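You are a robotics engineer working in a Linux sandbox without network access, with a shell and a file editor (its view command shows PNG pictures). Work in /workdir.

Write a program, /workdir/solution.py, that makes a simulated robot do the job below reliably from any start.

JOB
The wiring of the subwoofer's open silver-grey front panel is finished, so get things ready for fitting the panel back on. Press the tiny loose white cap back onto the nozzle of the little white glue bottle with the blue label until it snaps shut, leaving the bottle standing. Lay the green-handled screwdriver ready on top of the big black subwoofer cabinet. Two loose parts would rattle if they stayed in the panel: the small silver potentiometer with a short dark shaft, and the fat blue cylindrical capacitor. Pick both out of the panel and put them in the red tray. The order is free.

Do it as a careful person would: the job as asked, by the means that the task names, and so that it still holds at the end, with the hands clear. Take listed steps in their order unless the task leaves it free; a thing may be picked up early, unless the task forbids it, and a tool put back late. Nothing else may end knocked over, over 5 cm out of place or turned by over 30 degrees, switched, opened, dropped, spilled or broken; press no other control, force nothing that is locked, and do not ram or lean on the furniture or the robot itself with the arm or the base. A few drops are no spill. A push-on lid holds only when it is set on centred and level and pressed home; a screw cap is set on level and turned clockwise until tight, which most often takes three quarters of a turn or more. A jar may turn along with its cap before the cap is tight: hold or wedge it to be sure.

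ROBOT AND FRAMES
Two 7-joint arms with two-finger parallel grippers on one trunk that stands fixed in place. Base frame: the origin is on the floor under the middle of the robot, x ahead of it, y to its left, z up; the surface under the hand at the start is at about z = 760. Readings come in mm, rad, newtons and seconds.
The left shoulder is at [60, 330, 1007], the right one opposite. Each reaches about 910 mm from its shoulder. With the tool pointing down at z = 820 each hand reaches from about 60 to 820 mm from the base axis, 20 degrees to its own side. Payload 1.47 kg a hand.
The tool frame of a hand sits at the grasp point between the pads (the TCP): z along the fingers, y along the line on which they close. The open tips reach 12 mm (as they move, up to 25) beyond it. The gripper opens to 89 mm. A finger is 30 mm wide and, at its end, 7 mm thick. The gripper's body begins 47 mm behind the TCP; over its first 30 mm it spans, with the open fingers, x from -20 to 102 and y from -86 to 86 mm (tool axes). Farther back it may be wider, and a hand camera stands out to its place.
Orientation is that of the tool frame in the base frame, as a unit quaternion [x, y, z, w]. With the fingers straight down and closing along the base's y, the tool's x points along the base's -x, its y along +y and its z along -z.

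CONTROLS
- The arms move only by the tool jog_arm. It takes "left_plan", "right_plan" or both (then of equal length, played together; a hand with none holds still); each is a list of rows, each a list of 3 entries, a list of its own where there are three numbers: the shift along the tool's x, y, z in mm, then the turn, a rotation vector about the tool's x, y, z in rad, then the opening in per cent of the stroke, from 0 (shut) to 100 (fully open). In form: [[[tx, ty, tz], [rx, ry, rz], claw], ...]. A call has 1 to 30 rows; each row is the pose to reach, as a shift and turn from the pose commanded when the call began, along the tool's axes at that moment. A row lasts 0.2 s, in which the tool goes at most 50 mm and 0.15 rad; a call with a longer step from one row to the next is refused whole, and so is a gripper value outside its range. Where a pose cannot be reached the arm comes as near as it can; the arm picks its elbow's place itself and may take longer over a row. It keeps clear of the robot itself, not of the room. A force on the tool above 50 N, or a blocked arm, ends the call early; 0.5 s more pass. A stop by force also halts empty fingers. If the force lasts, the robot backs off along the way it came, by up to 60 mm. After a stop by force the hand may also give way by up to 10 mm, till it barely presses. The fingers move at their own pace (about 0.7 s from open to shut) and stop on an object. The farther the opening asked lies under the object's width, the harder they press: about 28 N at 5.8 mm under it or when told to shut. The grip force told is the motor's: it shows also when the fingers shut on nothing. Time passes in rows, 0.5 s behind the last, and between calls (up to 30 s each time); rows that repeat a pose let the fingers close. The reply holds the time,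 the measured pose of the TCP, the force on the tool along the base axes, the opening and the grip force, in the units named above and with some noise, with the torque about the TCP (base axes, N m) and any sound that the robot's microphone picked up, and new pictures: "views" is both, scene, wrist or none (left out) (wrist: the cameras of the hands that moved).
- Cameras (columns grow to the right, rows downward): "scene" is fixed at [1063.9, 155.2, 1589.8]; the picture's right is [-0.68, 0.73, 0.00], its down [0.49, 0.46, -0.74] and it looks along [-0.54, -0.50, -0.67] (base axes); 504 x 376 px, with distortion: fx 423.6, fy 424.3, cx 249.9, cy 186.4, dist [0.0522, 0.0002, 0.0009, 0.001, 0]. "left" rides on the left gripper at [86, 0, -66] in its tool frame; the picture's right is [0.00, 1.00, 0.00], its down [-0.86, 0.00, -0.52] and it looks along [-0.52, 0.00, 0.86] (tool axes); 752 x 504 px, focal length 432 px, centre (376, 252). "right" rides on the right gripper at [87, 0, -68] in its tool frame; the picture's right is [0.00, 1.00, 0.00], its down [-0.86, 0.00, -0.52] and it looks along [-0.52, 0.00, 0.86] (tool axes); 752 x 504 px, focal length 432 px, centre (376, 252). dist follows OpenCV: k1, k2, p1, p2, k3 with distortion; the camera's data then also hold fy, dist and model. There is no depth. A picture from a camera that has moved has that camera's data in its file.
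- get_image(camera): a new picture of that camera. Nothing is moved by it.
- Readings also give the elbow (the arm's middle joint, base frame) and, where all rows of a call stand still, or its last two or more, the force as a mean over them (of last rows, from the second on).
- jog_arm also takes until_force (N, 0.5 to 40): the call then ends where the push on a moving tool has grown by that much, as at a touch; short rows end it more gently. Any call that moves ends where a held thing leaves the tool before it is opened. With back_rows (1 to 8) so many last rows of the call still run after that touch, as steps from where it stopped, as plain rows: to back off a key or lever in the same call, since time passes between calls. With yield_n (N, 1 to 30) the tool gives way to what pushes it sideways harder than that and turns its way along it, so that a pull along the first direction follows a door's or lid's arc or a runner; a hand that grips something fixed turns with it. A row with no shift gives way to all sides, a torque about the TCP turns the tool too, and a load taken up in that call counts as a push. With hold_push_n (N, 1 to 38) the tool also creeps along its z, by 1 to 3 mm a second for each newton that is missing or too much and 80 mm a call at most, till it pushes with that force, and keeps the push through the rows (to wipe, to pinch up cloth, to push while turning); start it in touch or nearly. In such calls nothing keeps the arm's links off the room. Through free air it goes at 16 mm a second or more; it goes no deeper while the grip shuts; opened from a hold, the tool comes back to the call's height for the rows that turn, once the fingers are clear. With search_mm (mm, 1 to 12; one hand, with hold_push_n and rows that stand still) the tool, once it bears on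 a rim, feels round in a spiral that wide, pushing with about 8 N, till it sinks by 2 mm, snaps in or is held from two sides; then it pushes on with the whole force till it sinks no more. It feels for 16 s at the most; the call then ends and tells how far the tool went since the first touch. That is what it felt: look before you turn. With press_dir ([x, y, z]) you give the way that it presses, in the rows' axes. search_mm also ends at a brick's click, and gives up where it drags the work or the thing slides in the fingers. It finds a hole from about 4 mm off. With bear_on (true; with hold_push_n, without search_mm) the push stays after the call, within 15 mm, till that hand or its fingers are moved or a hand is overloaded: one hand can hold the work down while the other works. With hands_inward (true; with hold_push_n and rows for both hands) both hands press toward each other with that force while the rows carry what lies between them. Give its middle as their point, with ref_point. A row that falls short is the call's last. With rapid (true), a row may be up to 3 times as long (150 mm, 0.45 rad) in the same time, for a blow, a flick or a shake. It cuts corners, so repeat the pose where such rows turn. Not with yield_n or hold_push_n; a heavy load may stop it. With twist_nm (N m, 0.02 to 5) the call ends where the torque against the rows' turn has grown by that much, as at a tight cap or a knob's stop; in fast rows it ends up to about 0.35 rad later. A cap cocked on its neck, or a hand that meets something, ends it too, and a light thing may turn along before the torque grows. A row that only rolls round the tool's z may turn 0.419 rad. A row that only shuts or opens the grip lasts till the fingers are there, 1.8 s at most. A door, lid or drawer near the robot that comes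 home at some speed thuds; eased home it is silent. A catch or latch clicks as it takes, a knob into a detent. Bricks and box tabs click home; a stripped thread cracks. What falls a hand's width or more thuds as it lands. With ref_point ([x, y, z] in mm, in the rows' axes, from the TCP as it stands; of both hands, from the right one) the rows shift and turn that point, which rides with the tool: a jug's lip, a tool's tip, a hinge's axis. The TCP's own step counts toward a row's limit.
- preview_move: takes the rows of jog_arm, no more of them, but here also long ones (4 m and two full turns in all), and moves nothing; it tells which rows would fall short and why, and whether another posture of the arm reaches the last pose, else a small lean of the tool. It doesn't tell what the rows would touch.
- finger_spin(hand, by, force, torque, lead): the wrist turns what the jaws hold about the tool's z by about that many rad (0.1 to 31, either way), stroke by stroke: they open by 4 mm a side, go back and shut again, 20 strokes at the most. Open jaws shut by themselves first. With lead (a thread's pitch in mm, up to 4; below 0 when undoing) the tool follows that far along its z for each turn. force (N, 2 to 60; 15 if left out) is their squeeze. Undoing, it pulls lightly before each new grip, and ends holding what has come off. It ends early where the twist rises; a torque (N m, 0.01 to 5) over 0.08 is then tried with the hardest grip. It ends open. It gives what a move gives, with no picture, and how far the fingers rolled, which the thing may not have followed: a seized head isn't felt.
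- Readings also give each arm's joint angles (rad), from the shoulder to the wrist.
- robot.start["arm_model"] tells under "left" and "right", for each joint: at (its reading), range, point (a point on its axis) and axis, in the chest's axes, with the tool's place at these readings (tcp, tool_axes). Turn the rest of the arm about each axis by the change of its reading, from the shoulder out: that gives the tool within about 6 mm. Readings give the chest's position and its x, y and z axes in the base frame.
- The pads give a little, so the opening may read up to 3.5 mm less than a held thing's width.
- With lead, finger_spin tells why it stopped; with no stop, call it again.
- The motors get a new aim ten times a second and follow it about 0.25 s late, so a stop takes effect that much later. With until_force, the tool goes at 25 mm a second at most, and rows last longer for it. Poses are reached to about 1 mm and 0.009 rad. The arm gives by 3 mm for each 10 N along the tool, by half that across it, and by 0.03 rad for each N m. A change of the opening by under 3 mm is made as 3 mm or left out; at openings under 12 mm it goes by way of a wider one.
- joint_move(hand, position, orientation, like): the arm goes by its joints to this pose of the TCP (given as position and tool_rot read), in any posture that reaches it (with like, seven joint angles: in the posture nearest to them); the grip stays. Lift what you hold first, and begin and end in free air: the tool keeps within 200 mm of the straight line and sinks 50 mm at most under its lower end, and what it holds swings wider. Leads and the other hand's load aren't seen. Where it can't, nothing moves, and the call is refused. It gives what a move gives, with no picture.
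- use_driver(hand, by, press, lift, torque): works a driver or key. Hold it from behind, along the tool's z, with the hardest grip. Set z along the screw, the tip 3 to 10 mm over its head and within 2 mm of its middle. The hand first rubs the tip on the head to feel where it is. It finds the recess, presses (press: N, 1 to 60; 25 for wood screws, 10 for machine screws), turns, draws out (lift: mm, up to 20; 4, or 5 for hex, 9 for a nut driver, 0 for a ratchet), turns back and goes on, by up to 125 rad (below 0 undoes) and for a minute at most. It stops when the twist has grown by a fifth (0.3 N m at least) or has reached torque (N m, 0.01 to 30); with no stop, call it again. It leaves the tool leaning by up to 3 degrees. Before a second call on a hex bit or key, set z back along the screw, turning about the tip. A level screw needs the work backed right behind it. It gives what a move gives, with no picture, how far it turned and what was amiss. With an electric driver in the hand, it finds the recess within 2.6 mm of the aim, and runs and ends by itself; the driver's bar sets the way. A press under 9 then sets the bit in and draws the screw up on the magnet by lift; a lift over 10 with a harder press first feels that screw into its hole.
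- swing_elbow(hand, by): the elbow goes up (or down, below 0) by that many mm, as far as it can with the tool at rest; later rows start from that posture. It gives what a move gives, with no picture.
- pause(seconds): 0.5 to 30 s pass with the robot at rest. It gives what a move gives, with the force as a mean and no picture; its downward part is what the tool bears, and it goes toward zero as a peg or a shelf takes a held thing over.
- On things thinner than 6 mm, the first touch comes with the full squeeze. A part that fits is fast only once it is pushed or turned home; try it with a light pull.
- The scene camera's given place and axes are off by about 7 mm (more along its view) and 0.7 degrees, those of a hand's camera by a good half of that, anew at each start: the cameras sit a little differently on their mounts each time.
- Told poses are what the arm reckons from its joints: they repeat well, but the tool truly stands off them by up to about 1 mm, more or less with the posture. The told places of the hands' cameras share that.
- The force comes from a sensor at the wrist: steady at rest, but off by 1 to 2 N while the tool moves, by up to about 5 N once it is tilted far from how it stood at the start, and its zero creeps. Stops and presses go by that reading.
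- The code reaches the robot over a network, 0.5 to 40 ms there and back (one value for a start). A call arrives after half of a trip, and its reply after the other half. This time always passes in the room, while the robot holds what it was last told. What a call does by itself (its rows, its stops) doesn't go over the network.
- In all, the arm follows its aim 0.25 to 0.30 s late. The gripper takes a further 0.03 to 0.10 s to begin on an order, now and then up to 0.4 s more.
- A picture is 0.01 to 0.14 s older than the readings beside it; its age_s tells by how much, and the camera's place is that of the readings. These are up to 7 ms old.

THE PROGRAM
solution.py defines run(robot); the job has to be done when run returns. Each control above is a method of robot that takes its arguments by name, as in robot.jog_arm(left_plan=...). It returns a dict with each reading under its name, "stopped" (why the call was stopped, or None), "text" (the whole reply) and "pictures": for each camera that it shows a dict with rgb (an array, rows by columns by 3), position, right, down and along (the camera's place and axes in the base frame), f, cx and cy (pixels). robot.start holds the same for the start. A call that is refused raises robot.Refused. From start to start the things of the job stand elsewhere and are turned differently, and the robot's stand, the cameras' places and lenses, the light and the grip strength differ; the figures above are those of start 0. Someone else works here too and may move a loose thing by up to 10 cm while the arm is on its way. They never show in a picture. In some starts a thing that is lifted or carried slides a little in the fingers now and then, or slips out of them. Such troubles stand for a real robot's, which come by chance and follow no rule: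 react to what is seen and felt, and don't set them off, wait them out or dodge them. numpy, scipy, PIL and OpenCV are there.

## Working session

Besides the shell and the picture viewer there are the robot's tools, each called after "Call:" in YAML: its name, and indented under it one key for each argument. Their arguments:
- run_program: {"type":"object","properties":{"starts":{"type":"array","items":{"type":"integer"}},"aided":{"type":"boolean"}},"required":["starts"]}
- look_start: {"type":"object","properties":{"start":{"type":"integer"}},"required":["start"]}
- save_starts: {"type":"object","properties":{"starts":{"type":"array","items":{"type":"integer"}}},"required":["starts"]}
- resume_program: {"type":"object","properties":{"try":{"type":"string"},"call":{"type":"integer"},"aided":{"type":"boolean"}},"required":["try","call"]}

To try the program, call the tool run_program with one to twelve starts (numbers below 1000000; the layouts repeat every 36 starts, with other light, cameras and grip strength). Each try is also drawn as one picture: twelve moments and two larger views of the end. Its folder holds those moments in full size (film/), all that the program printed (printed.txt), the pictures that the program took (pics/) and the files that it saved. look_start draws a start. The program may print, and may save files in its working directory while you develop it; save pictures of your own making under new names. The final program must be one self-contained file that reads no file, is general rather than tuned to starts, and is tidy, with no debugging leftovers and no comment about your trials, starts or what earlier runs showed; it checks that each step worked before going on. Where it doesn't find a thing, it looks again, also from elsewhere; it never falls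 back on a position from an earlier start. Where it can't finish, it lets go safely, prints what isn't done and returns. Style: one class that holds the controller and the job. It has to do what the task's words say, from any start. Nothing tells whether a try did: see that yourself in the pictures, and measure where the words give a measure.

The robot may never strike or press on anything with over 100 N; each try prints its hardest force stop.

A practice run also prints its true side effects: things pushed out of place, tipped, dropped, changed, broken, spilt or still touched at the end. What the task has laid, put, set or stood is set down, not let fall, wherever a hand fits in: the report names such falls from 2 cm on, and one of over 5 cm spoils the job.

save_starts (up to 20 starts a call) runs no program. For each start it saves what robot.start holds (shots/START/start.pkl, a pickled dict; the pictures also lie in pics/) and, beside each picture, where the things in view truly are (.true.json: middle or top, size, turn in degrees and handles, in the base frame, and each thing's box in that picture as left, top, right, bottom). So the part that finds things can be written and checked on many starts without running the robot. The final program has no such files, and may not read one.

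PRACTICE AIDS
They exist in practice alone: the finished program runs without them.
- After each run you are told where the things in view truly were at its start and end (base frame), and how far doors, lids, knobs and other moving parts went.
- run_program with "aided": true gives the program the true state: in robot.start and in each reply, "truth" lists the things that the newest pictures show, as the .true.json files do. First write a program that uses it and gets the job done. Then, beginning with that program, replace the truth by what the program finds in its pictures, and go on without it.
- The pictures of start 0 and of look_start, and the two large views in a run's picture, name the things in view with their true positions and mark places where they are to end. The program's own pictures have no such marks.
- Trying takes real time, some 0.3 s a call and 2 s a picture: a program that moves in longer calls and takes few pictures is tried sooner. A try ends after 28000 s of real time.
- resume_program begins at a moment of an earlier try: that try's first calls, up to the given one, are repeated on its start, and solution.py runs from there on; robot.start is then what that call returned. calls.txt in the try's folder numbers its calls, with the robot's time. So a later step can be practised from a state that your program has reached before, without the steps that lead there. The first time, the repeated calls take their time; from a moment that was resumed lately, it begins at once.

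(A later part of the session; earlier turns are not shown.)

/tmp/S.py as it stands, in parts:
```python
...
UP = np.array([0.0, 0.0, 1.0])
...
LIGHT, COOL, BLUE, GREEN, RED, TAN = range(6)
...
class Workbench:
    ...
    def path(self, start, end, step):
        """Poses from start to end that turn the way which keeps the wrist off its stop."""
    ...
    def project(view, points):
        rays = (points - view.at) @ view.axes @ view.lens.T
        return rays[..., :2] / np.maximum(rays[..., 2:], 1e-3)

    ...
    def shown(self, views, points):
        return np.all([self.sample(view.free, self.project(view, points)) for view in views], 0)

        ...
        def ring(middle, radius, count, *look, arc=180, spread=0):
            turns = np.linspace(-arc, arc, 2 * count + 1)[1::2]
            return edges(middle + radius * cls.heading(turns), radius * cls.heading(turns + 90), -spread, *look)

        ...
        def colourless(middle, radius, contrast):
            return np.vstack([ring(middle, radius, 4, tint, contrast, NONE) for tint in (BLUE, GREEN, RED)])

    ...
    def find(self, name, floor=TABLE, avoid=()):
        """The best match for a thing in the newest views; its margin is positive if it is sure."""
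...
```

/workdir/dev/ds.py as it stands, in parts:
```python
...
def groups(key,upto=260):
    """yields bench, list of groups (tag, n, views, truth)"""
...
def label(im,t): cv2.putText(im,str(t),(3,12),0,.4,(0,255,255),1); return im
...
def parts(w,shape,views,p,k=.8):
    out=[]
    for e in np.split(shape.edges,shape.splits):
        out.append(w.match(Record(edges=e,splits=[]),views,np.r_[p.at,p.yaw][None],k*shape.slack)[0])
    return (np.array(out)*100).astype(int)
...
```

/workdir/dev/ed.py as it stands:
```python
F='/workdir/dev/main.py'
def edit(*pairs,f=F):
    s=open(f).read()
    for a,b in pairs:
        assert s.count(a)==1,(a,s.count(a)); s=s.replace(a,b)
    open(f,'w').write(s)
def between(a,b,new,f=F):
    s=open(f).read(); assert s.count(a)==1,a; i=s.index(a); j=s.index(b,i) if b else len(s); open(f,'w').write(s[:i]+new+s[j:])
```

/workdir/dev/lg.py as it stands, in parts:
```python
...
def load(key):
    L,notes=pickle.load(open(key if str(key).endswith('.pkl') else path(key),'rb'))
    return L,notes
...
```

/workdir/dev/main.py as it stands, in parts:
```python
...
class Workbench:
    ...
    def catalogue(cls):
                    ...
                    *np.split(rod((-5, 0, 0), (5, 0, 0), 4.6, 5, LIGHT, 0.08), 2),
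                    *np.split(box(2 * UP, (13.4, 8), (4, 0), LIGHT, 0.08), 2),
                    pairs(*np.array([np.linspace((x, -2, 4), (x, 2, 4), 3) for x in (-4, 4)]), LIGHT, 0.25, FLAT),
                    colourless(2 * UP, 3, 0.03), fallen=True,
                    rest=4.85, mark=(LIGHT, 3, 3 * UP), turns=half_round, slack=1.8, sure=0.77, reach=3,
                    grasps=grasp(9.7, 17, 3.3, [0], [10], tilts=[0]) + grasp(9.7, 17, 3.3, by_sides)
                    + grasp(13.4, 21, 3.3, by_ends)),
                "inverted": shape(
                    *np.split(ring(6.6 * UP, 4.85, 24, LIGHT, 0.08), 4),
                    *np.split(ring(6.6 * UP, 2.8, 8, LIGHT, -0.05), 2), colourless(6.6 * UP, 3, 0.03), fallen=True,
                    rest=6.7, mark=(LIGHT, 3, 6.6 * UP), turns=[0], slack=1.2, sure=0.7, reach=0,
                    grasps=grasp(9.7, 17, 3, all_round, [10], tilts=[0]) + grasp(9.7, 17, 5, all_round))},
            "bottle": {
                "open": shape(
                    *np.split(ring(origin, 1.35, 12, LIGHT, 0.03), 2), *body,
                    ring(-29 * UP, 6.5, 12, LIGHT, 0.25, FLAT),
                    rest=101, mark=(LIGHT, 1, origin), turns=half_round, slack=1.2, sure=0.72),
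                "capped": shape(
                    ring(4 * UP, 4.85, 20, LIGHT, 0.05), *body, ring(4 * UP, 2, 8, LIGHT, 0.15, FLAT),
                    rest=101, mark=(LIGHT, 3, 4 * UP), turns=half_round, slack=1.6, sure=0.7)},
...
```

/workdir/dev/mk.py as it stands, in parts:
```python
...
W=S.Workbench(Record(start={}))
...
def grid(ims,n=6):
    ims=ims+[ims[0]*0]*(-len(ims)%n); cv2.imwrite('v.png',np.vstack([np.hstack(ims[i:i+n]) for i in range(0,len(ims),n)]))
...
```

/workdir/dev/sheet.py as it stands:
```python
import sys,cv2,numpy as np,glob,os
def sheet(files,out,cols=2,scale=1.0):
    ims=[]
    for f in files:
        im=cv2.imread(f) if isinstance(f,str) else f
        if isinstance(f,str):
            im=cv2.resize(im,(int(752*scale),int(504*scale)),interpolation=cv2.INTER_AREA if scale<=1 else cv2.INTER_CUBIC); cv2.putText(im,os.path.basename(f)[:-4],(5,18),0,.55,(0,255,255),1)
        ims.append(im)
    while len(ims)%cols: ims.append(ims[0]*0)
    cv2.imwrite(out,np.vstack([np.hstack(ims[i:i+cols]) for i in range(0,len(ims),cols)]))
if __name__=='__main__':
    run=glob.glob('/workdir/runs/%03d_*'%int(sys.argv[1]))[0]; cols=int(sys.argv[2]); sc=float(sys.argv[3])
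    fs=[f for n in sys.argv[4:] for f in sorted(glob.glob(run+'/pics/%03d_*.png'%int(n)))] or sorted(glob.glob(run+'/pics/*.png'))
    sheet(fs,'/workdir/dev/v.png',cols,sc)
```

```bash
cd /workdir/dev; cat short.sh; cat > t5.py <<'E'
from lg import *
import collections
for f in sorted(glob.glob('/workdir/runs/*/log.pkl')):
    try: L,_=load(f)
    except Exception as e: continue
    for e in L:
        r=e['reply']
        ls=[l for l in r.get('text','').split('\n') if 'out of reach' in l or 'short' in l]
        if ls: print(f.split('/')[-2],e['n'],e['stack'][-4:],ls[0][-90:])
E
python t5.py; ls ../runs | wc -l; grep -c . ../runs/018_start79210/calls.txt; grep -n -i "short\|reach" ../runs/018_*/calls.txt | head
```

```text
sed -E "s/\{'stopped in row[^\"]*\"[^\"]*\"/{/; s/stopped in row [0-9]+ \([a-z]+ hand\): the force on the tool changed[^[]*/STOP /; s/\.0\b//g; s/ +/ /g; s/instant glue //; s/'stops so far'/ss/" "$@"
007_start0 66 ['lay_screwdriver', 'travel', 'move', 'follow'] s far as the arm can: row 14 (row 14: the arm is stretched; short by 7.0 mm and 0.017 rad)
007_start0 67 ['lay_screwdriver', 'travel', 'move', 'follow']  as far as the arm can: row 1 (row 1: the arm is stretched; short by 7.0 mm and 0.017 rad)
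007_start17 87 ['put_in_tray:capacitor', 'travel', 'move', 'follow'] d as far as the arm can: row 7 (row 7: the arm is stretched; short by 13.0 mm and 0.0 rad)
008_start11 67 ['lay_screwdriver', 'travel', 'move', 'follow']  as far as the arm can: row 1 (row 1: the arm is stretched; short by 3.0 mm and 0.017 rad)
008_start2 60 ['lay_screwdriver', 'travel', 'move', 'follow'] s far as the arm can: row 14 (row 14: the arm is stretched; short by 8.0 mm and 0.035 rad)
008_start2 61 ['lay_screwdriver', 'travel', 'move', 'follow']  as far as the arm can: row 1 (row 1: the arm is stretched; short by 6.0 mm and 0.035 rad)
008_start2 66 ['set_down', 'release', 'move', 'follow'] ed as far as the arm can: row 6 (row 6: the arm is stretched; short by 8.0 mm and 0.0 rad)
008_start4 60 ['lay_screwdriver', 'travel', 'move', 'follow']  far as the arm can: row 14 (row 14: the arm is stretched; short by 14.0 mm and 0.052 rad)
008_start4 61 ['lay_screwdriver', 'travel', 'move', 'follow'] as far as the arm can: row 1 (row 1: the arm is stretched; short by 13.0 mm and 0.052 rad)
008_start4 66 ['set_down', 'release', 'move', 'follow'] ed as far as the arm can: row 4 (row 4: the arm is stretched; short by 8.0 mm and 0.0 rad)
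008_start4 82 ['put_in_tray:capacitor', 'travel', 'move', 'follow'] as far as the arm can: row 11 (row 11: the arm is stretched; short by 18.0 mm and 0.0 rad)
008_start4 92 ['inspect', 'travel', 'move', 'follow'] d as far as the arm can: row 6 (row 6: the arm is stretched; short by 23.0 mm and 0.0 rad)
009_start15 209 ['inspect', 'travel', 'move', 'follow'] : row 8 (row 8: joint 1 at its end (1 is at the shoulder); short by 13.0 mm and 0.017 rad)
009_start15 287 ['inspect', 'travel', 'move', 'follow'] : row 8 (row 8: joint 1 at its end (1 is at the shoulder); short by 16.0 mm and 0.017 rad)
009_start18 208 ['inspect', 'travel', 'move', 'follow'] can: row 9 (row 9: joint 1 at its end (1 is at the shoulder); short by 3.0 mm and 0.0 rad)
009_start18 210 ['inspect', 'travel', 'move', 'follow'] an: row 1 (row 1: joint 1 at its end (1 is at the shoulder); short by 12.0 mm and 0.0 rad)
009_start18 276 ['inspect', 'travel', 'move', 'follow'] can: row 9 (row 9: joint 1 at its end (1 is at the shoulder); short by 4.0 mm and 0.0 rad)
009_start18 278 ['inspect', 'travel', 'move', 'follow'] an: row 1 (row 1: joint 1 at its end (1 is at the shoulder); short by 15.0 mm and 0.0 rad)
009_start18 340 ['inspect', 'travel', 'move', 'follow'] can: row 9 (row 9: joint 1 at its end (1 is at the shoulder); short by 4.0 mm and 0.0 rad)
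011_start23 59 ['lay_screwdriver', 'travel', 'move', 'follow'] s far as the arm can: row 15 (row 15: the arm is stretched; short by 9.0 mm and 0.035 rad)
011_start23 60 ['lay_screwdriver', 'travel', 'move', 'follow']  as far as the arm can: row 1 (row 1: the arm is stretched; short by 9.0 mm and 0.035 rad)
011_start30 58 ['lay_screwdriver', 'travel', 'move', 'follow']  as far as the arm can: row 1 (row 1: the arm is stretched; short by 3.0 mm and 0.017 rad)
012_start4 82 ['travel', 'move', 'follow', 'follow'] ed as far as the arm can: row 9 (row 9: the arm is stretched; short by 6.0 mm and 0.0 rad)
012_start4 83 ['travel', 'move', 'follow', 'follow']  as far as the arm can: row 1 (row 1: the arm is stretched; short by 7.0 mm and 0.017 rad)
013_start1037 84 ['put_in_tray:potentiometer', 'travel', 'move', 'follow'] as far as the arm can: row 29 (row 29: the arm is stretched; short by 2.0 mm and 0.07 rad)
013_start1037 89 ['inspect', 'travel', 'move', 'follow'] d as far as the arm can: row 8 (row 8: the arm is stretched; short by 12.0 mm and 0.0 rad)
013_start50963 53 ['lay_screwdriver', 'travel', 'move', 'follow'] s far as the arm can: row 15 (row 15: the arm is stretched; short by 5.0 mm and 0.017 rad)
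013_start50963 54 ['lay_screwdriver', 'travel', 'move', 'follow']  as far as the arm can: row 1 (row 1: the arm is stretched; short by 5.0 mm and 0.017 rad)
013_start920180 89 ['inspect', 'untwist', 'move', 'follow'] as far as the arm can: row 13 (row 13: the arm is stretched; short by 23.0 mm and 0.0 rad)
014_start4 180 ['untwist', 'move', 'follow', 'follow'] n: row 10 (row 10: joint 1 at its end (1 is at the shoulder); short by 7.0 mm and 0.0 rad)
017_start10 82 ['untwist', 'rise_to', 'move', 'follow'] as far as the arm can: row 10 (row 10: the arm is stretched; short by 24.0 mm and 0.0 rad)
017_start10 96 ['lay_screwdriver', 'travel', 'move', 'follow']  as far as the arm can: row 1 (row 1: the arm is stretched; short by 5.0 mm and 0.017 rad)
017_start18 105 ['untwist', 'rise_to', 'move', 'follow'] d as far as the arm can: row 4 (row 4: the arm is stretched; short by 19.0 mm and 0.0 rad)
019_start79210 51 ['lay_screwdriver', 'travel', 'move', 'follow'] s far as the arm can: row 15 (row 15: the arm is stretched; short by 6.0 mm and 0.035 rad)
019_start79210 52 ['lay_screwdriver', 'travel', 'move', 'follow']  as far as the arm can: row 1 (row 1: the arm is stretched; short by 6.0 mm and 0.017 rad)
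019_start79210 55 ['release', 'rise_to', 'move', 'follow'] ed as far as the arm can: row 6 (row 6: the arm is stretched; short by 8.0 mm and 0.0 rad)
020_start1 26 ['travel', 'move', 'follow']  as far as the arm can: row 2 (row 2: the arm is stretched; short by 2.0 mm and 0.105 rad)
020_start1 27 ['travel', 'move', 'follow']  as far as the arm can: row 1 (row 1: the arm is stretched; short by 7.0 mm and 0.105 rad)
020_start1 28 ['set_down', 'move', 'follow']  as far as the arm can: row 3 (row 3: the arm is stretched; short by 3.0 mm and 0.035 rad)
108
448
```

```bash
cd /workdir/dev; cat ../runs/018_start79210/printed.txt; sed -n 1,6p ../runs/018_start79210/calls.txt | cut -c1-250; awk 'NR>=60 && NR<=190' ../runs/018_start79210/calls.txt | cut -c1-110 | head -30
```

```text
cap on the glue bottle: the cap slipped out of the fingers
cap on the glue bottle: the hand did not get through
cap on the glue bottle: the hand did not get through
cap on the glue bottle: the hand did not get through
cap on the glue bottle: the cap was not found
Not done: cap on the glue bottle
1 5.3 s joint_move
2 8.8 s joint_move
3 11.8 s jog_arm
4 13.1 s jog_arm
5 14.8 s jog_arm
6 16.8 s jog_arm
60 137.5 s jog_arm
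61 139.3 s jog_arm
62 143.1 s jog_arm
63 144.5 s jog_arm
64 146.2 s jog_arm
65 148.3 s jog_arm
66 152.6 s jog_arm
67 153.9 s jog_arm
68 155.4 s jog_arm
69 157.2 s jog_arm
70 161.2 s jog_arm
71 162.6 s jog_arm
72 164.3 s jog_arm
73 166.4 s jog_arm
74 170.9 s jog_arm
75 172.4 s jog_arm
76 173.9 s jog_arm
77 175.7 s jog_arm
78 178.5 s jog_arm
79 182.8 s jog_arm
80 184.9 s jog_arm
81 186.6 s jog_arm
82 188.8 s jog_arm
83 192.8 s jog_arm
84 194.1 s jog_arm
85 195.6 s jog_arm
86 197.4 s jog_arm
87 202.5 s jog_arm
88 203.8 s jog_arm
89 205.7 s jog_arm
```

```bash
cd /workdir/dev; cat cap_ds.py cap1.py; cat mk.py | head -60; cat build.sh; python lg.py 20:0 40 80 'glue cap' | cut -c1-170
```

```text
from plain import *
C=[]
for k in keys(12,14,15):
    w,G=groups(k,150); n=0; last=None
    for g in G[1:]:
        t=g.T.get('glue cap')
        if len(g.views)<3 or not t or t['tilt']<45 or g.n<28: continue
        at=np.array(t['centre'])
        if w.shown(g.views,at[None])[0]: C.append(Record(k=k.split('/')[-2][1:].replace('_start',':'),n=g.n,views=g.views,t=t,at=at,d=np.linalg.norm(g.views[0].at-at))); n+=1; last=t
    if n: print(C[-1].k,n,last['centre'],last['tilt'],last['yaw'],'bottle',g.T['instant glue bottle']['centre'],min(c.d for c in C[-n:]).round())
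d='018_start79210'; w=pcal(d,(6,7,8,11,12,13,17,18,19,22,23,24)); at=np.array([645.4,-407.9,765])
for n in (52,57,62,67):
    V=[pview(w,d,n+i) for i in range(3)]
    if w.shown(V,at[None])[0]: C.append(Record(k='18',n=n,views=V,t={'tilt':90},at=at,d=np.linalg.norm(V[0].at-at)))
pickle.dump(C,open('/tmp/cap.pkl','wb'))
ims=[]
for k in dict.fromkeys(c.k for c in C):
    for c in sorted((c for c in C if c.k==k),key=lambda c:c.d)[:3]:
        v=c.views[0]; s=int(2*16*v.lens[0,0]/c.d); ims.append(label(cv2.resize(cv2.getRectSubPix(v.rgb[...,::-1].copy(),(s,s),tuple(map(float,W.project(v,c.at)))),(150,150),interpolation=cv2.INTER_CUBIC),'%s %.0f'%(k,c.d)))
grid(ims,9)
from mk import *
C=pickle.load(open('/tmp/cap.pkl','rb')); names={id(v):k for k,v in W.shapes['cap'].items()}
for k in dict.fromkeys(c.k for c in C):
    cs=sorted((c for c in C if c.k==k),key=lambda c:c.d); o=[]
    for c in (cs[0],[c for c in cs if c.d>400][0]):
        W.views=c.views; p=W.find('cap'); o.append('%.0f %s %.2f e%.0f %s'%(c.d,names[id(p.shape)],p.margin,np.linalg.norm(p.at-c.at),parts(W,p.shape,c.views,p)))
    print(k,*o,sep=' | ')
# cache (triple, hover) views for a thing
from ds import *
def cases(name,*runs):
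    out=[]
    for k in keys(*runs):
        fn='/tmp/case_%s_%s.pkl'%(k.split('/')[-2],name)
        if not os.path.exists(fn):
            w,G=groups(k,400); C=[]
            for a,b in zip(G,G[1:]):
                if b.tag.endswith('pick:'+name) and len(a.views)==3: C.append(Record(k=k.split('/')[-2][2:].replace('_start',':'),views=a.views,hover=b.views,T=b.T))
            pickle.dump(C,open(fn,'wb'))
        out+=pickle.load(open(fn,'rb'))
    return out
W=S.Workbench(Record(start={}))
def over(v,sh,p,half,px=240):
    w=W; turn=S.Rotation.from_rotvec(p.yaw*S.UP,degrees=True).as_matrix().T
    pts=p.at+sh.edges[:,:3]@turn; o=np.cross(pts-v.at,sh.edges[:,3:6]@turn); o/=np.linalg.norm(o,axis=1)[:,None]
    c=w.project(v,pts.mean(0)); s=px/2/(half*v.lens[0,0]/np.linalg.norm(p.at-v.at))
    im=cv2.warpAffine(v.rgb,np.array([[s,0,px/2-s*c[0]],[0,s,px/2-s*c[1]]]),(px,px),flags=cv2.INTER_CUBIC)[...,::-1].copy()
    for q in (w.project(v,pts+sh.edges[:,6:7]*o)-c)*s+px/2: cv2.circle(im,tuple(map(int,q.round())),1,(255,0,255),-1)
    return im
def grid(ims,n=6):
    ims=ims+[ims[0]*0]*(-len(ims)%n); cv2.imwrite('v.png',np.vstack([np.hstack(ims[i:i+n]) for i in range(0,len(ims),n)]))
W.touched=set(NAMES)
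cd /workdir/dev; cat main.py src/y_notes.py $1 src/z_log.py > ../solution.py; python3 -m py_compile ../solution.py
40 98 set_down [ 454.9 -483.6  785.7] [-0.1 -0.2  0.8] 9.6 stopped in row 18 (right hand): the forc   (array([ 460., -469.,  767.]), -109.0, 66)
41 100 release/set_opening [ 454.8 -483.6  785.7] [-0.2 -0.2  0.4] 16.6    (array([ 460., -470.,  765.]), -19.0, 90)
42 101 release/rise_to [ 455.4 -483.4  826.3] [-0.4 -0.4  0.2] 16.6    (array([ 460., -470.,  765.]), -19.0, 90)
43 103 inspect/travel [ 454.5 -483.   910.1] [-0.5 -0.2  0.4] 16.6    (array([ 460., -470.,  765.]), -19.0, 90)
44 108 inspect/travel [ 535.6 -475.9  934.1] [-0.5  0.2  0.1] 88.4    (array([ 460., -470.,  765.]), -19.0, 90)
45 109 inspect/travel [ 533.7 -475.7  932.5] [-0.4 -0.   0.2] 88.4   P (array([ 460., -470.,  765.]), -19.0, 90)
46 110 confirm:bottle/inspect [ 536.4 -450.9  933.7] [-0.4 -0.   0.1] 88.4   P (array([ 460., -470.,  765.]), -19.0, 90)
47 112 confirm:bottle/inspect [ 509.8 -473.9  932.5] [-0.6 -0.1  0.2] 88.4   P (array([ 460., -470.,  765.]), -19.0, 90)
48 118 inspect/travel [ 430.2 -494.3  922.5] [ 0.  -0.1  0.3] 88.4    (array([ 460., -470.,  765.]), -19.0, 90)
49 119 inspect/travel [ 430.7 -494.3  921.5] [-0.1 -0.2  0.3] 88.4   P (array([ 460., -470.,  765.]), -19.0, 90)
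50 121 confirm:cap/inspect [ 394.3 -492.   923.1] [-0.4 -0.1  0.2] 88.4   P (array([ 460., -470.,  765.]), -19.0, 90)
51 122 confirm:cap/inspect [ 427.7 -531.   921.6] [-0.  -0.2  0.3] 88.4   P (array([ 460., -470.,  765.]), -19.0, 90)
52 127 pick:cap/travel [ 464.4 -459.5  911.5] [-0.2  0.2  0.2] 25.2    (array([ 460., -470.,  765.]), -19.0, 90)
53 130 pick:cap/travel [ 462.7 -459.4  831.2] [ 0.1  0.  -0.2] 25.2   P (array([ 460., -470.,  765.]), -19.0, 90)
54 131 stand_cap/pick:cap [ 462.3 -461.1  818.3] [0.  0.1 0. ] 17.0    (array([ 460., -470.,  765.]), -19.0, 90)
55 135 stand_cap/pick:cap [ 462.4 -461.   786.7] [0.  0.1 0.2] 17.0    (array([ 460., -470.,  765.]), -19.0, 90)
56 136 pick:cap/set_opening [ 462.4 -461.   786.8] [-0.   0.   0.3] 9.6    (array([ 460., -470.,  765.]), -21.0, 90)
57 139 stand_cap/pick:cap [ 462.6 -461.3  826.2] [0.1 0.1 0.1] 9.6    (array([ 460., -470.,  804.]), -21.0, 90)
58 140 stand_cap/travel [ 462.5 -460.7  912.1] [0.2 0.  0. ] 9.6    (array([ 460., -469.,  890.]), -11.0, 90)
59 143 stand_cap/travel [ 455.  -485.6  910.9] [-0.1  0.1  0.2] 9.6    (array([ 460., -470.,  894.]), 70.0, 155)
60 146 stand_cap/travel [ 455.5 -484.1  808.9] [-0.1 -0.3  0. ] 9.6    (array([ 461., -469.,  792.]), 69.0, 155)
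61 150 stand_cap/set_down [ 455.2 -483.7  785.2] [ 0.  -0.1  0.4] 9.6 stopped in row 17 (right hand): the forc   (array([ 461., -468.,  768.]), 69.0, 155)
62 151 release/set_opening [ 455.3 -484.   785.2] [-0.1 -0.2  0.3] 16.6    (array([ 458., -472.,  766.]), 64.0, 180)
63 153 release/rise_to [ 455.1 -484.1  824.8] [-0.2 -0.3  0.1] 16.6    (array([ 458., -472.,  766.]), 64.0, 180)
64 154 inspect/travel [ 454.1 -483.8  911.4] [-0.1 -0.2  0. ] 16.6    (array([ 458., -472.,  766.]), 64.0, 180)
65 157 inspect/travel [ 431.9 -494.4  921.9] [ 0.  -0.2  0.1] 88.8    (array([ 458., -472.,  766.]), 64.0, 180)
66 158 inspect/travel [ 430.9 -494.4  922. ] [-0.2 -0.2  0.2] 88.8   P (array([ 458., -472.,  766.]), 64.0, 180)
67 160 confirm:cap/inspect [ 395.  -490.9  921.9] [-0.5  0.   0.2] 88.8   P (array([ 458., -472.,  766.]), 64.0, 180)
68 162 confirm:cap/inspect [ 429.2 -529.8  922.6] [-0.1 -0.2  0.2] 88.8   P (array([ 458., -472.,  766.]), 64.0, 180)
69 169 inspect/travel [ 498.9 -535.3  929.4] [-0.4  0.1  0.2] 88.8    (array([ 458., -472.,  766.]), 64.0, 180)
70 170 inspect/travel [ 499.3 -536.   930.8] [-0.2 -0.   0. ] 88.8   P (array([ 458., -472.,  766.]), 64.0, 180)
71 172 confirm:cap/inspect [ 524.5 -509.   930.2] [-0.1  0.1  0. ] 88.8   P (array([ 458., -472.,  766.]), 64.0, 180)
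72 173 confirm:cap/inspect [ 473.1 -509.4  930. ] [-0.4 -0.1 -0.1] 88.8   P (array([ 458., -472.,  766.]), 64.0, 180)
73 176 let_go/rise_to [ 473.2 -509.3  930.1] [-0.2  0.2  0.1] 88.8    (array([ 458., -472.,  766.]), 64.0, 180)
```

```bash
cd /workdir/dev; cat ds.py; cat > t6.py <<'E'
from mk import *
ims=[]
for k in ('20:0','20:5'):
    w,G=groups(path(k),400)
    for g in G[1:]:
        t=g.T.get('glue cap')
        if not t or t['centre'][2]>770: continue
        at=np.array(t['centre']); v=g.views[0]; d=np.linalg.norm(v.at-at)
        if d>300: continue
        s=int(2*16*v.lens[0,0]/d); ims.append(label(cv2.resize(cv2.getRectSubPix(v.rgb[...,::-1].copy(),(s,s),tuple(map(float,W.project(v,at)))),(180,180),interpolation=cv2.INTER_CUBIC),'%s@%d %.0f t%d'%(k,g.n,d,t['tilt'])))
grid(ims,7)
E
python t6.py
```

```text
from lg import *
import types,os,time
from types import SimpleNamespace as Record
from sheet import sheet
def module():
    S=types.ModuleType('S'); src=open('/workdir/dev/main.py').read() if os.path.exists('/workdir/dev/main.py') else ''.join(open(f).read() for f in sorted(glob.glob('/workdir/dev/src/[a-e]*.py')))
    open('/tmp/S.py','w').write(src); exec(compile(src,'/tmp/S.py','exec'),S.__dict__); return S
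S=module()
NAMES={'cap':'glue cap','bottle':'instant glue bottle','screwdriver':'green screwdriver','potentiometer':'loose potentiometer','capacitor':'blue capacitor','tray':'red scrap tray','cabinet':'subwoofer cabinet'}
def true(T,name):
    t=T.get(NAMES[name]); hd=S.Workbench.heading
    if not t: return None
    at=np.array(t.get('centre',t.get('top')),float); yaw=t['yaw']
    if name=='cap': at[2]+=.4
    if name=='bottle': at[2]=861
    if name=='screwdriver': at-=42*hd(yaw)
    if name in('capacitor','cabinet','potentiometer'): yaw+=90
    if name=='potentiometer': at[2]-=6.5; at+=2.7*hd(yaw)
    if name=='cabinet': at[2]=993
    return Record(at=at,yaw=yaw,tilt=t.get('tilt'))
def groups(key,upto=260):
    """yields bench, list of groups (tag, n, views, truth)"""
    L,_=load(key); h=hand(L); w=S.Workbench(Record(start=dec(L[0]['reply']))); G=[]; T={}
    for e in L[::-1]:
        for t in e['reply'].get('truth') or []:
            if 'size' in t and ('centre' in t or 'tray' in t['name']): T[t['name']]=t
    G.append(Record(tag='start',n=0,views=[w.view(c) for c in('scene','left','right')],T=dict(T))); w.hand=h
    for e in L[1:upto]:
        for t in e['reply'].get('truth') or []:
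            if 'size' in t and ('centre' in t or 'tray' in t['name']): T[t['name']]=t
        if h not in e['reply']['pictures']: continue
        w.take(dec(e['reply'])); v=w.view(); v.n=e['n']; v.width=e['reply'][h+'_width']; st=[s for s in e['stack'] if s not in('follow','move','attempt','<lambda>','travel')]; tag='/'.join(st)
        if 'inspect' in st and G[-1].tag==tag and len(G[-1].views)<3:
            g=G[-1]; g.views.append(v); g.T=dict(T)
            if len(g.views)==3 and v.width>85:
                w.finger_pictures+=[cv2.cvtColor(v.rgb,cv2.COLOR_RGB2GRAY) for v in g.views]
                if len(w.finger_pictures)<=15: w.calibrate(v.lens)
                for v in g.views: w.seat(v,w.mount)
        else: G.append(Record(tag=tag,n=e['n'],views=[v],T=dict(T)))
    return w,G
def keys(*runs): return [f for r in runs for f in sorted(glob.glob('/workdir/runs/%03d_*/log.pkl'%r),key=lambda f:int(f.split('start')[1].split('/')[0]))]
def crop(v,at,half,px=160):
    s=2*half/px; M=S.Workbench.homography(v,at[2])@np.array([[s,0,at[0]-half+s/2],[0,-s,at[1]+half-s/2],[0,0,1]])
    return cv2.warpPerspective(v.rgb,M,(px,px),flags=cv2.WARP_INVERSE_MAP|cv2.INTER_CUBIC)[...,::-1].copy()
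def label(im,t): cv2.putText(im,str(t),(3,12),0,.4,(0,255,255),1); return im
def draw(w,v,name,p,half,px=320,mark=True):
    sh=w.shapes[name]; turn=S.Rotation.from_rotvec(p.yaw*S.UP,degrees=True).as_matrix().T
    pts=p.at+sh.edges[:,:3]@turn; o=np.cross(pts-v.at,sh.edges[:,3:6]@turn); o/=np.linalg.norm(o,axis=1)[:,None]
    q=w.at_height(v,w.project(v,pts+sh.edges[:,6:7]*o),p.at[2])-p.at; im=crop(v,p.at,half,px)
    if mark:
      for x,y,_ in q: cv2.circle(im,(int(px/2+x/half*px/2),int(px/2-y/half*px/2)),1,(255,0,255),-1)
    return im

def sel(G,*subs,i=0): return [g for g in G if all(s in g.tag for s in subs)][i]
def parts(w,shape,views,p,k=.8):
    out=[]
    for e in np.split(shape.edges,shape.splits):
        out.append(w.match(Record(edges=e,splits=[]),views,np.r_[p.at,p.yaw][None],k*shape.slack)[0])
    return (np.array(out)*100).astype(int)
def hmap(w,c,at,half,lo,hi,px=300):
    H=np.zeros((700,1000),np.float32); np.maximum.at(H,w.cells(c),c[:,2]); i,j=w.cells(at); n=half//2
    h=H[i-n:i+n+1,j-n:j+n+1].T[::-1]; im=cv2.applyColorMap(np.uint8(np.clip((h-lo)*255/(hi-lo),0,255)),cv2.COLORMAP_TURBO); im[h==0]=0
    return cv2.resize(im,(px,px),interpolation=cv2.INTER_NEAREST)
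```

View /workdir/dev/v.png

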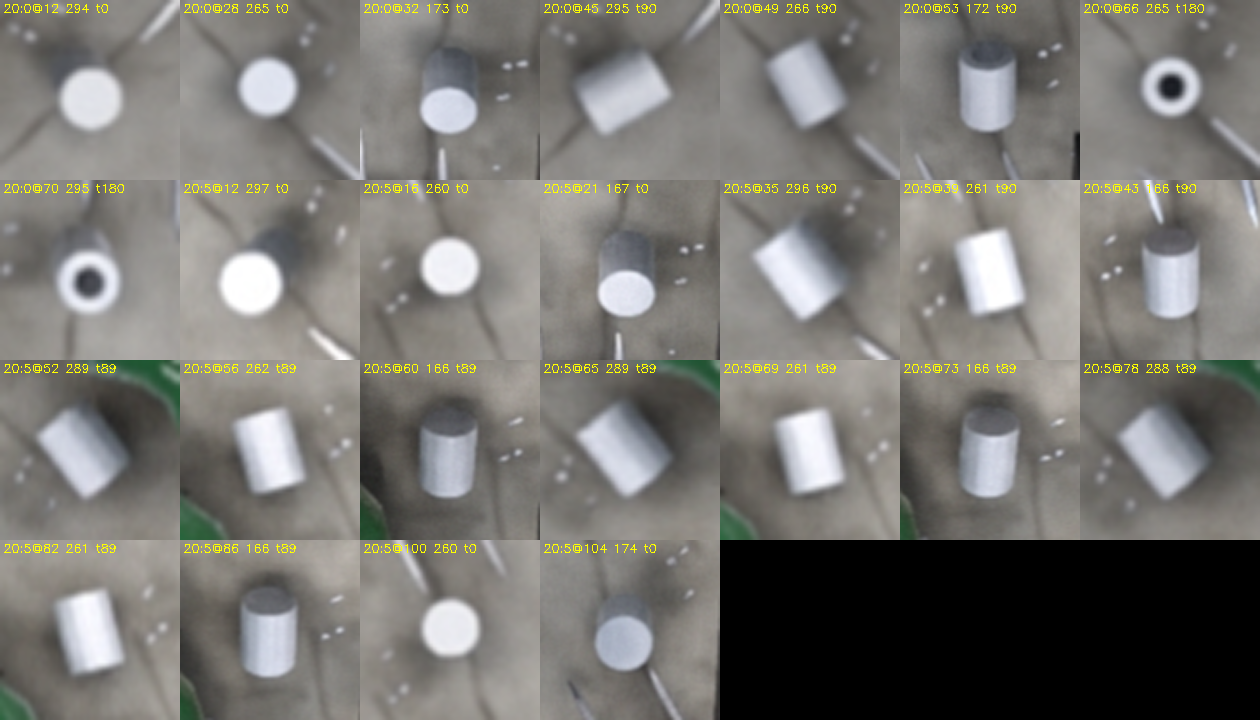

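```bash
cd /workdir/dev; cat fp.py; python - <<'E'
from ed import *
edit(('''                    *np.split(ring(6.6 * UP, 4.85, 24, LIGHT, 0.08), 4),
                    *np.split(ring(6.6 * UP, 2.8, 8, LIGHT, -0.05), 2), colourless(6.6 * UP, 3, 0.03), fallen=True,
                    rest=6.7, mark=(LIGHT, 3, 6.6 * UP), turns=[0], slack=1.2, sure=0.7, reach=0,
''','''                    *np.split(ring(6.6 * UP, 4.85, 24, LIGHT, 0.1), 4),
                    *np.split(ring(6.6 * UP, 2.5, 12, LIGHT, -0.2), 4), fallen=True,
                    rest=6.7, mark=(LIGHT, 2, (4, 0, 6.6)), turns=range(0, 360, 45), slack=1.4, sure=0.72, reach=0,
'''))
E
cat > t7.py <<'E'
from mk import *
names={id(v):k for k,v in W.shapes['cap'].items()}
for k in ('20:0','20:5'):
    w,G=groups(path(k),400)
    for g in G[1:]:
        t=g.T.get('glue cap')
        if not t or t['centre'][2]>770 or len(g.views)<3: continue
        at=np.array(t['centre']); v=g.views[0]; d=np.linalg.norm(v.at-at)
        if not w.shown(g.views,at[None])[0]: continue
        W.views=g.views; W.leads['cap']=at; t0=time.time(); p=W.find('cap')
        print(k,g.n,t['tilt'],'%.0f %s %.2f e%.1f %s %.1fs'%(d,names[id(p.shape)],p.margin,np.linalg.norm(p.at-at),parts(W,p.shape,g.views,p),time.time()-t0))
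E
python t7.py
```

```text
from mk import *
R={}
for k in ('11:31','10:10','11:34'):
    w,G=groups(k,200); w.touched=set(NAMES)
    for g in G[1:]:
        if len(g.views)<3: continue
        w.views=g.views
        for a in sys.argv[1:]:
            name,n=a.split('.'); allsh=w.shapes[name]; sh=allsh[n]; w.shapes[name]={n:sh}; t=true(g.T,name)
            usual=n==list(allsh)[0] or name=='bottle'
            p=w.find(name,avoid=[t.at] if usual else ()); w.shapes[name]=allsh
            if not usual or w.apart(p.at,t.at)>15: R.setdefault(a,[]).append((p.margin,k,g.n,parts(w,sh,g.views,p),over(g.views[0],sh,p,30)))
        for v in g.views: del v.tints
ims=[]
for a,r in R.items():
    r.sort(key=lambda x:-x[0]); print(a,*['%.2f %s'%(x[0],x[3]) for x in r[:6]]); ims+=[label(x[4],'%s %d %.2f'%(x[1],x[2],x[0])) for x in r[:6]]
grid(ims)
20:0 8 0 540 lying -0.07 e2.7 [65 65 68 74 81 85] 1.3s
20:0 12 0 294 upright 0.07 e1.4 [76 81 83 85 83 80 78 76 71 96] 1.3s
20:0 24 0 483 upright -0.11 e2.4 [61 77 75 75 78 78 74 70 38 98] 1.2s
20:0 28 0 265 upright 0.12 e1.0 [82 84 84 85 84 81 83 82 81 82] 1.3s
20:0 45 90 295 lying 0.05 e1.0 [86 82 85 87 92 76] 1.3s
20:0 49 90 266 lying 0.03 e1.2 [88 85 86 89 89 72] 1.3s
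20:0 66 180 265 inverted 0.13 e1.0 [86 86 83 83 85 84 84 85] 1.3s
20:0 70 180 295 inverted 0.09 e1.5 [85 79 79 83 81 80 80 81] 1.3s
20:5 8 0 535 lying -0.09 e1.3 [60 63 65 71 81 92] 1.2s
20:5 12 0 297 upright 0.10 e1.2 [77 80 84 86 85 80 77 76 80 94] 1.2s
20:5 16 0 260 upright 0.13 e0.9 [81 83 81 85 86 83 82 80 84 94] 1.2s
20:5 35 90 296 lying 0.03 e1.7 [86 83 84 89 83 74] 1.1s
20:5 39 90 261 lying 0.08 e0.4 [88 86 89 87 91 80] 1.2s
20:5 52 89 289 lying 0.04 e1.3 [89 88 86 88 89 74] 1.2s
20:5 56 89 262 lying 0.07 e0.5 [89 87 90 87 89 78] 1.2s
20:5 65 89 289 lying 0.04 e1.1 [89 88 85 88 85 73] 1.2s
20:5 69 89 261 lying 0.07 e0.5 [88 87 89 87 84 81] 1.2s
20:5 78 89 288 lying 0.03 e1.6 [88 88 85 88 84 73] 1.2s
20:5 82 89 261 lying 0.07 e0.6 [89 87 89 87 88 80] 1.2s
20:5 100 0 260 upright 0.13 e0.8 [82 83 81 82 84 82 81 80 90 94] 1.2s
```

```bash
cd /workdir/dev; grep -n '"inverted"' -A5 main.py; timeout 560 python fp.py cap.lying cap.inverted; python cap1.py
```

```text
544:                "inverted": shape(
545-                    *np.split(ring(6.6 * UP, 4.85, 24, LIGHT, 0.1), 4),
546-                    *np.split(ring(6.6 * UP, 2.5, 12, LIGHT, -0.2), 4), fallen=True,
547-                    rest=6.7, mark=(LIGHT, 2, (4, 0, 6.6)), turns=range(0, 360, 45), slack=1.4, sure=0.72, reach=0,
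548-                    grasps=grasp(9.7, 17, 3, all_round, [10], tilts=[0]) + grasp(9.7, 17, 5, all_round))},
549-            "bottle": {Traceback (most recent call last):
  File "/workdir/dev/fp.py", line 11, in <module>
    p=w.find(name,avoid=[t.at] if usual else ()); w.shapes[name]=allsh
  File "/tmp/S.py", line 679, in find
    place.margin -= max(self.apart(place.at, self.leads[name]) - 200, 0) / 1000
                                             ~~~~~~~~~~^^^^^^
KeyError: 'cap'
Traceback (most recent call last):
  File "/workdir/dev/cap1.py", line 6, in <module>
    W.views=c.views; p=W.find('cap'); o.append('%.0f %s %.2f e%.0f %s'%(c.d,names[id(p.shape)],p.margin,np.linalg.norm(p.at-c.at),parts(W,p.shape,c.views,p)))
                       ~~~~~~^^^^^^^
  File "/tmp/S.py", line 679, in find
    place.margin -= max(self.apart(place.at, self.leads[name]) - 200, 0) / 1000
                                             ~~~~~~~~~~^^^^^^
KeyError: 'cap'
```

View /workdir/dev/v.png

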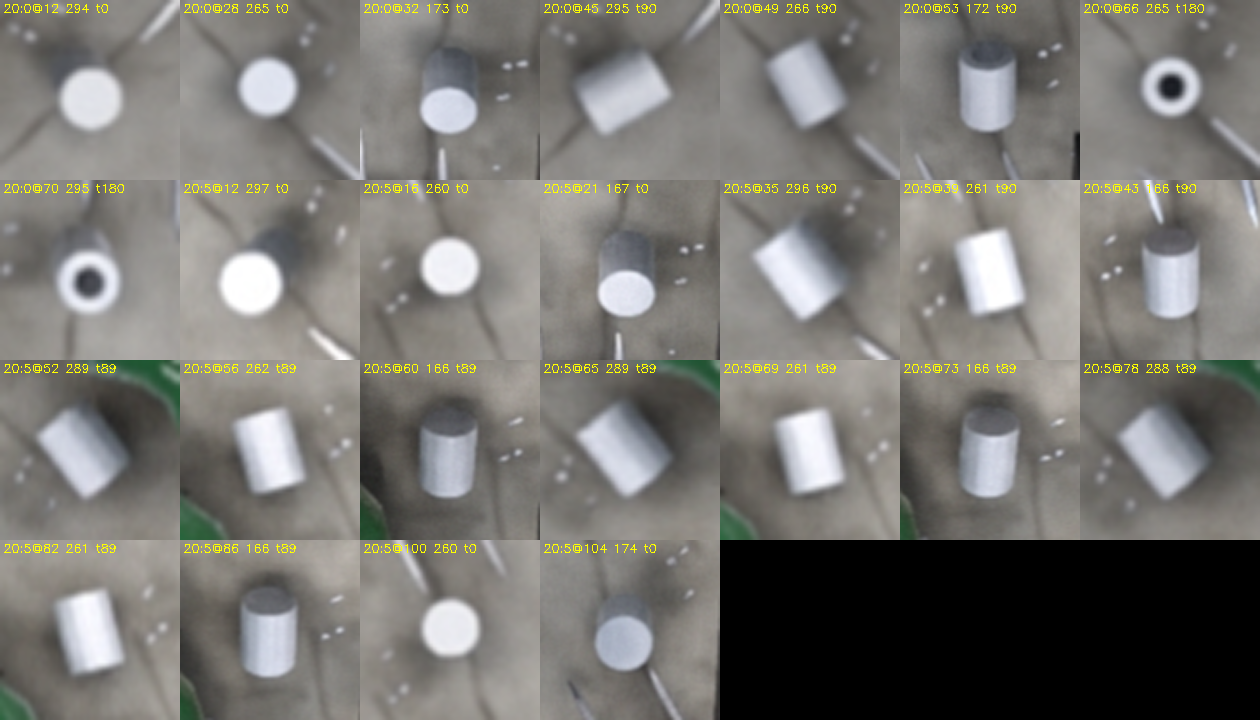

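```bash
cd /workdir/dev; sed -i 's/            p=w.find(name,avoid/            w.leads[name]=g.views[0].at; p=w.find(name,avoid/' fp.py; sed -i "s/W.views=c.views; p=/W.views=c.views; W.leads['cap']=c.at; p=/" cap1.py; sed -i "s/usual=n==list(allsh)\[0\] or name=='bottle'/usual=n==list(allsh)[0] or name in('bottle','cap')/" fp.py; timeout 500 python fp.py cap.lying cap.inverted; python cap1.py
```

```text
cap.lying -0.01 [79 73 74 90 92 91] -0.03 [83 75 70 70 76 87] -0.03 [83 82 72 71 68 85] -0.04 [84 84 71 69 66 81] -0.06 [82 69 70 65 77 82] -0.06 [69 68 75 71 67 83]
cap.inverted -0.14 [56 77 51 61 59 70 56 61] -0.14 [56 77 50 64 59 70 53 62] -0.17 [51 77 49 52 60 69 49 57] -0.18 [63 58 77 44 52 57 69 52] -0.19 [57 79 84 66 39 39 66 66] -0.19 [48 57 56 61 49 54 69 49]
14:1 | 262 lying 0.12 e0 [88 87 88 88 95 92] | 455 lying 0.08 e1 [83 84 81 85 88 95]
14:4 | 257 lying 0.07 e0 [85 86 90 87 84 80] | 441 lying 0.05 e2 [84 82 87 82 79 84]
15:7 | 275 lying -0.14 e172 [76 74 63 61 60 58] | 457 lying -0.04 e1 [77 81 85 84 65 76]
15:9 | 263 lying 0.08 e1 [86 89 89 85 81 87] | 449 lying 0.07 e2 [84 87 87 81 82 90]
18 | 275 lying -0.11 e1 [54 83 81 81 54 91] | 454 lying -0.14 e1 [55 81 81 81 48 89]
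```

View /workdir/dev/v.png

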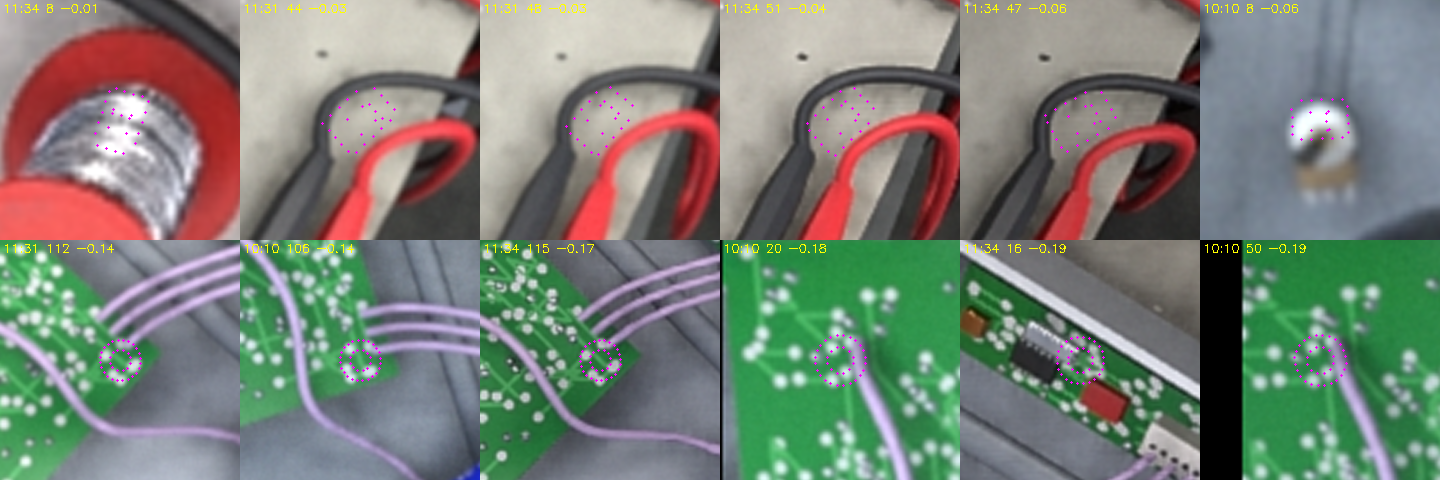

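```bash
cd /workdir/dev; python - <<'E'
from lg import *
L,_=load('20:5')
for n in (45,47): print(n,L[n]['reply']['stopped'])
E
cat src/y_notes.py src/z_log.py; sed -n 296,312p main.py; for r in 11 12 13 14 15 16 17; do python ana.py $r 2>/dev/null | grep -o "^[0-9a-z_]* \|picktouch@[0-9]*" | tr '\n' ' ' | grep -o "[0-9a-z_]* \+\(picktouch@[0-9]* \)\+"; done
```

```text
45 stopped in row 14 (right hand): the force on the tool changed by as much as was asked; the commanded pose now lies on the row's line, as far along as the tool got
47 stopped in row 4 (right hand): the force on the tool passed its limit at 75 N (the readings are from after the stop); the commanded pose is now the measured one


class Bench(Workbench):
    notes=[]
    def find(self,name,*a,**k):
        p=super().find(name,*a,**k); self.notes.append((self.robot.n-1,'find',name,p.at,p.yaw,p.margin,[k for k,v in self.shapes[name].items() if v is p.shape][0])); return p
    def still_there(self,name,*a,**k):
        o=self.places[name]; m=self.refine(o.shape,[self.view()],np.r_[o.at,o.yaw],True).margin
        ok=super().still_there(name,*a,**k); p=self.places[name]; self.notes.append((self.robot.n-1,'still',name,p.at,p.yaw,m,ok)); return ok
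    def cheapest(self,poses,cost):
        p=poses[cost.argmin()]; p=p[1] if isinstance(p,tuple) else p
        if p.ndim==1: self.notes.append((self.robot.n-1,'plan',sys._getframe(1).f_code.co_name,p,0,cost.min(),''))
        return Workbench.cheapest(poses,cost)


import pickle, traceback, sys, time
class Spy:
    def __init__(s,r): s.r=r; s.start=r.start; s.Refused=r.Refused; s.log=[]; s.n=0; s.T={}; s.note('start',{},r.start)
    def note(s,name,k,r):
        f=sys._getframe(); st=[]
        while f: 
            if 'self' in f.f_locals: st.append(f.f_code.co_name+(':'+f.f_locals['name'] if isinstance(f.f_locals.get('name'),str) else ''))
            if f.f_code.co_name=='attempt': break
            f=f.f_back
        q=dict(r); q['pictures']={c:{**p,'rgb':cv2.imencode('.png',p['rgb'],[cv2.IMWRITE_PNG_COMPRESSION,1])[1]} for c,p in (r.get('pictures') or {}).items()}
        s.log.append(dict(n=s.n,call=name,args=k,stack=st[::-1][1:],reply=q)); s.n+=1
        for t in r.get('truth') or []:
            if 'size' in t and ('centre' in t or 'tray' in t['name']): s.T[t['name']]=t
    def __getattr__(s,name):
        def f(**k):
            r=getattr(s.r,name)(**k); s.note(name,k,r); return r
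        return f
def run(robot):
    spy=Spy(robot); w=Bench(spy)
    try: w.work()
    except Exception: traceback.print_exc(file=sys.stdout)
    finally: pickle.dump((spy.log,w.notes),open('log.pkl','wb'))
        shoulder, yaw = self.robot.start["arm_model"][self.hand]["point"][0], self.arm_bearing(point)
        self.swing_to(self.hand, np.r_[(shoulder + 420 * self.heading(yaw))[:2], TABLE + 400, yaw, 20])

    def untwist(self, point):
        """Jogging lets the elbow creep sideways and down; start afresh before it gets low."""
        joints, _ = self.joints_for(self.pose()[None], self.hand)
        if abs(self.reading("joint angles") - joints[0])[:3].max() > 1.2:
            self.rise_to(TABLE + 380)
            with suppress(self.robot.Refused):
                self.face(point)

    # ---------------------------------------------------------------- pictures

    def view(self, camera=None):
        """The newest picture of a camera, with its geometry and the pixels that fingers leave free."""
        camera = camera or self.hand
        picture = self.readings["pictures"][camera]
012_start7  picktouch@214 picktouch@225 picktouch@234 picktouch@363 picktouch@374 picktouch@383 picktouch@392 
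014_start4  picktouch@168 picktouch@178 picktouch@189 picktouch@340 picktouch@351 picktouch@361 picktouch@371 
014_start9  picktouch@144 picktouch@158 picktouch@169 picktouch@228 picktouch@241 picktouch@255 picktouch@266 
```

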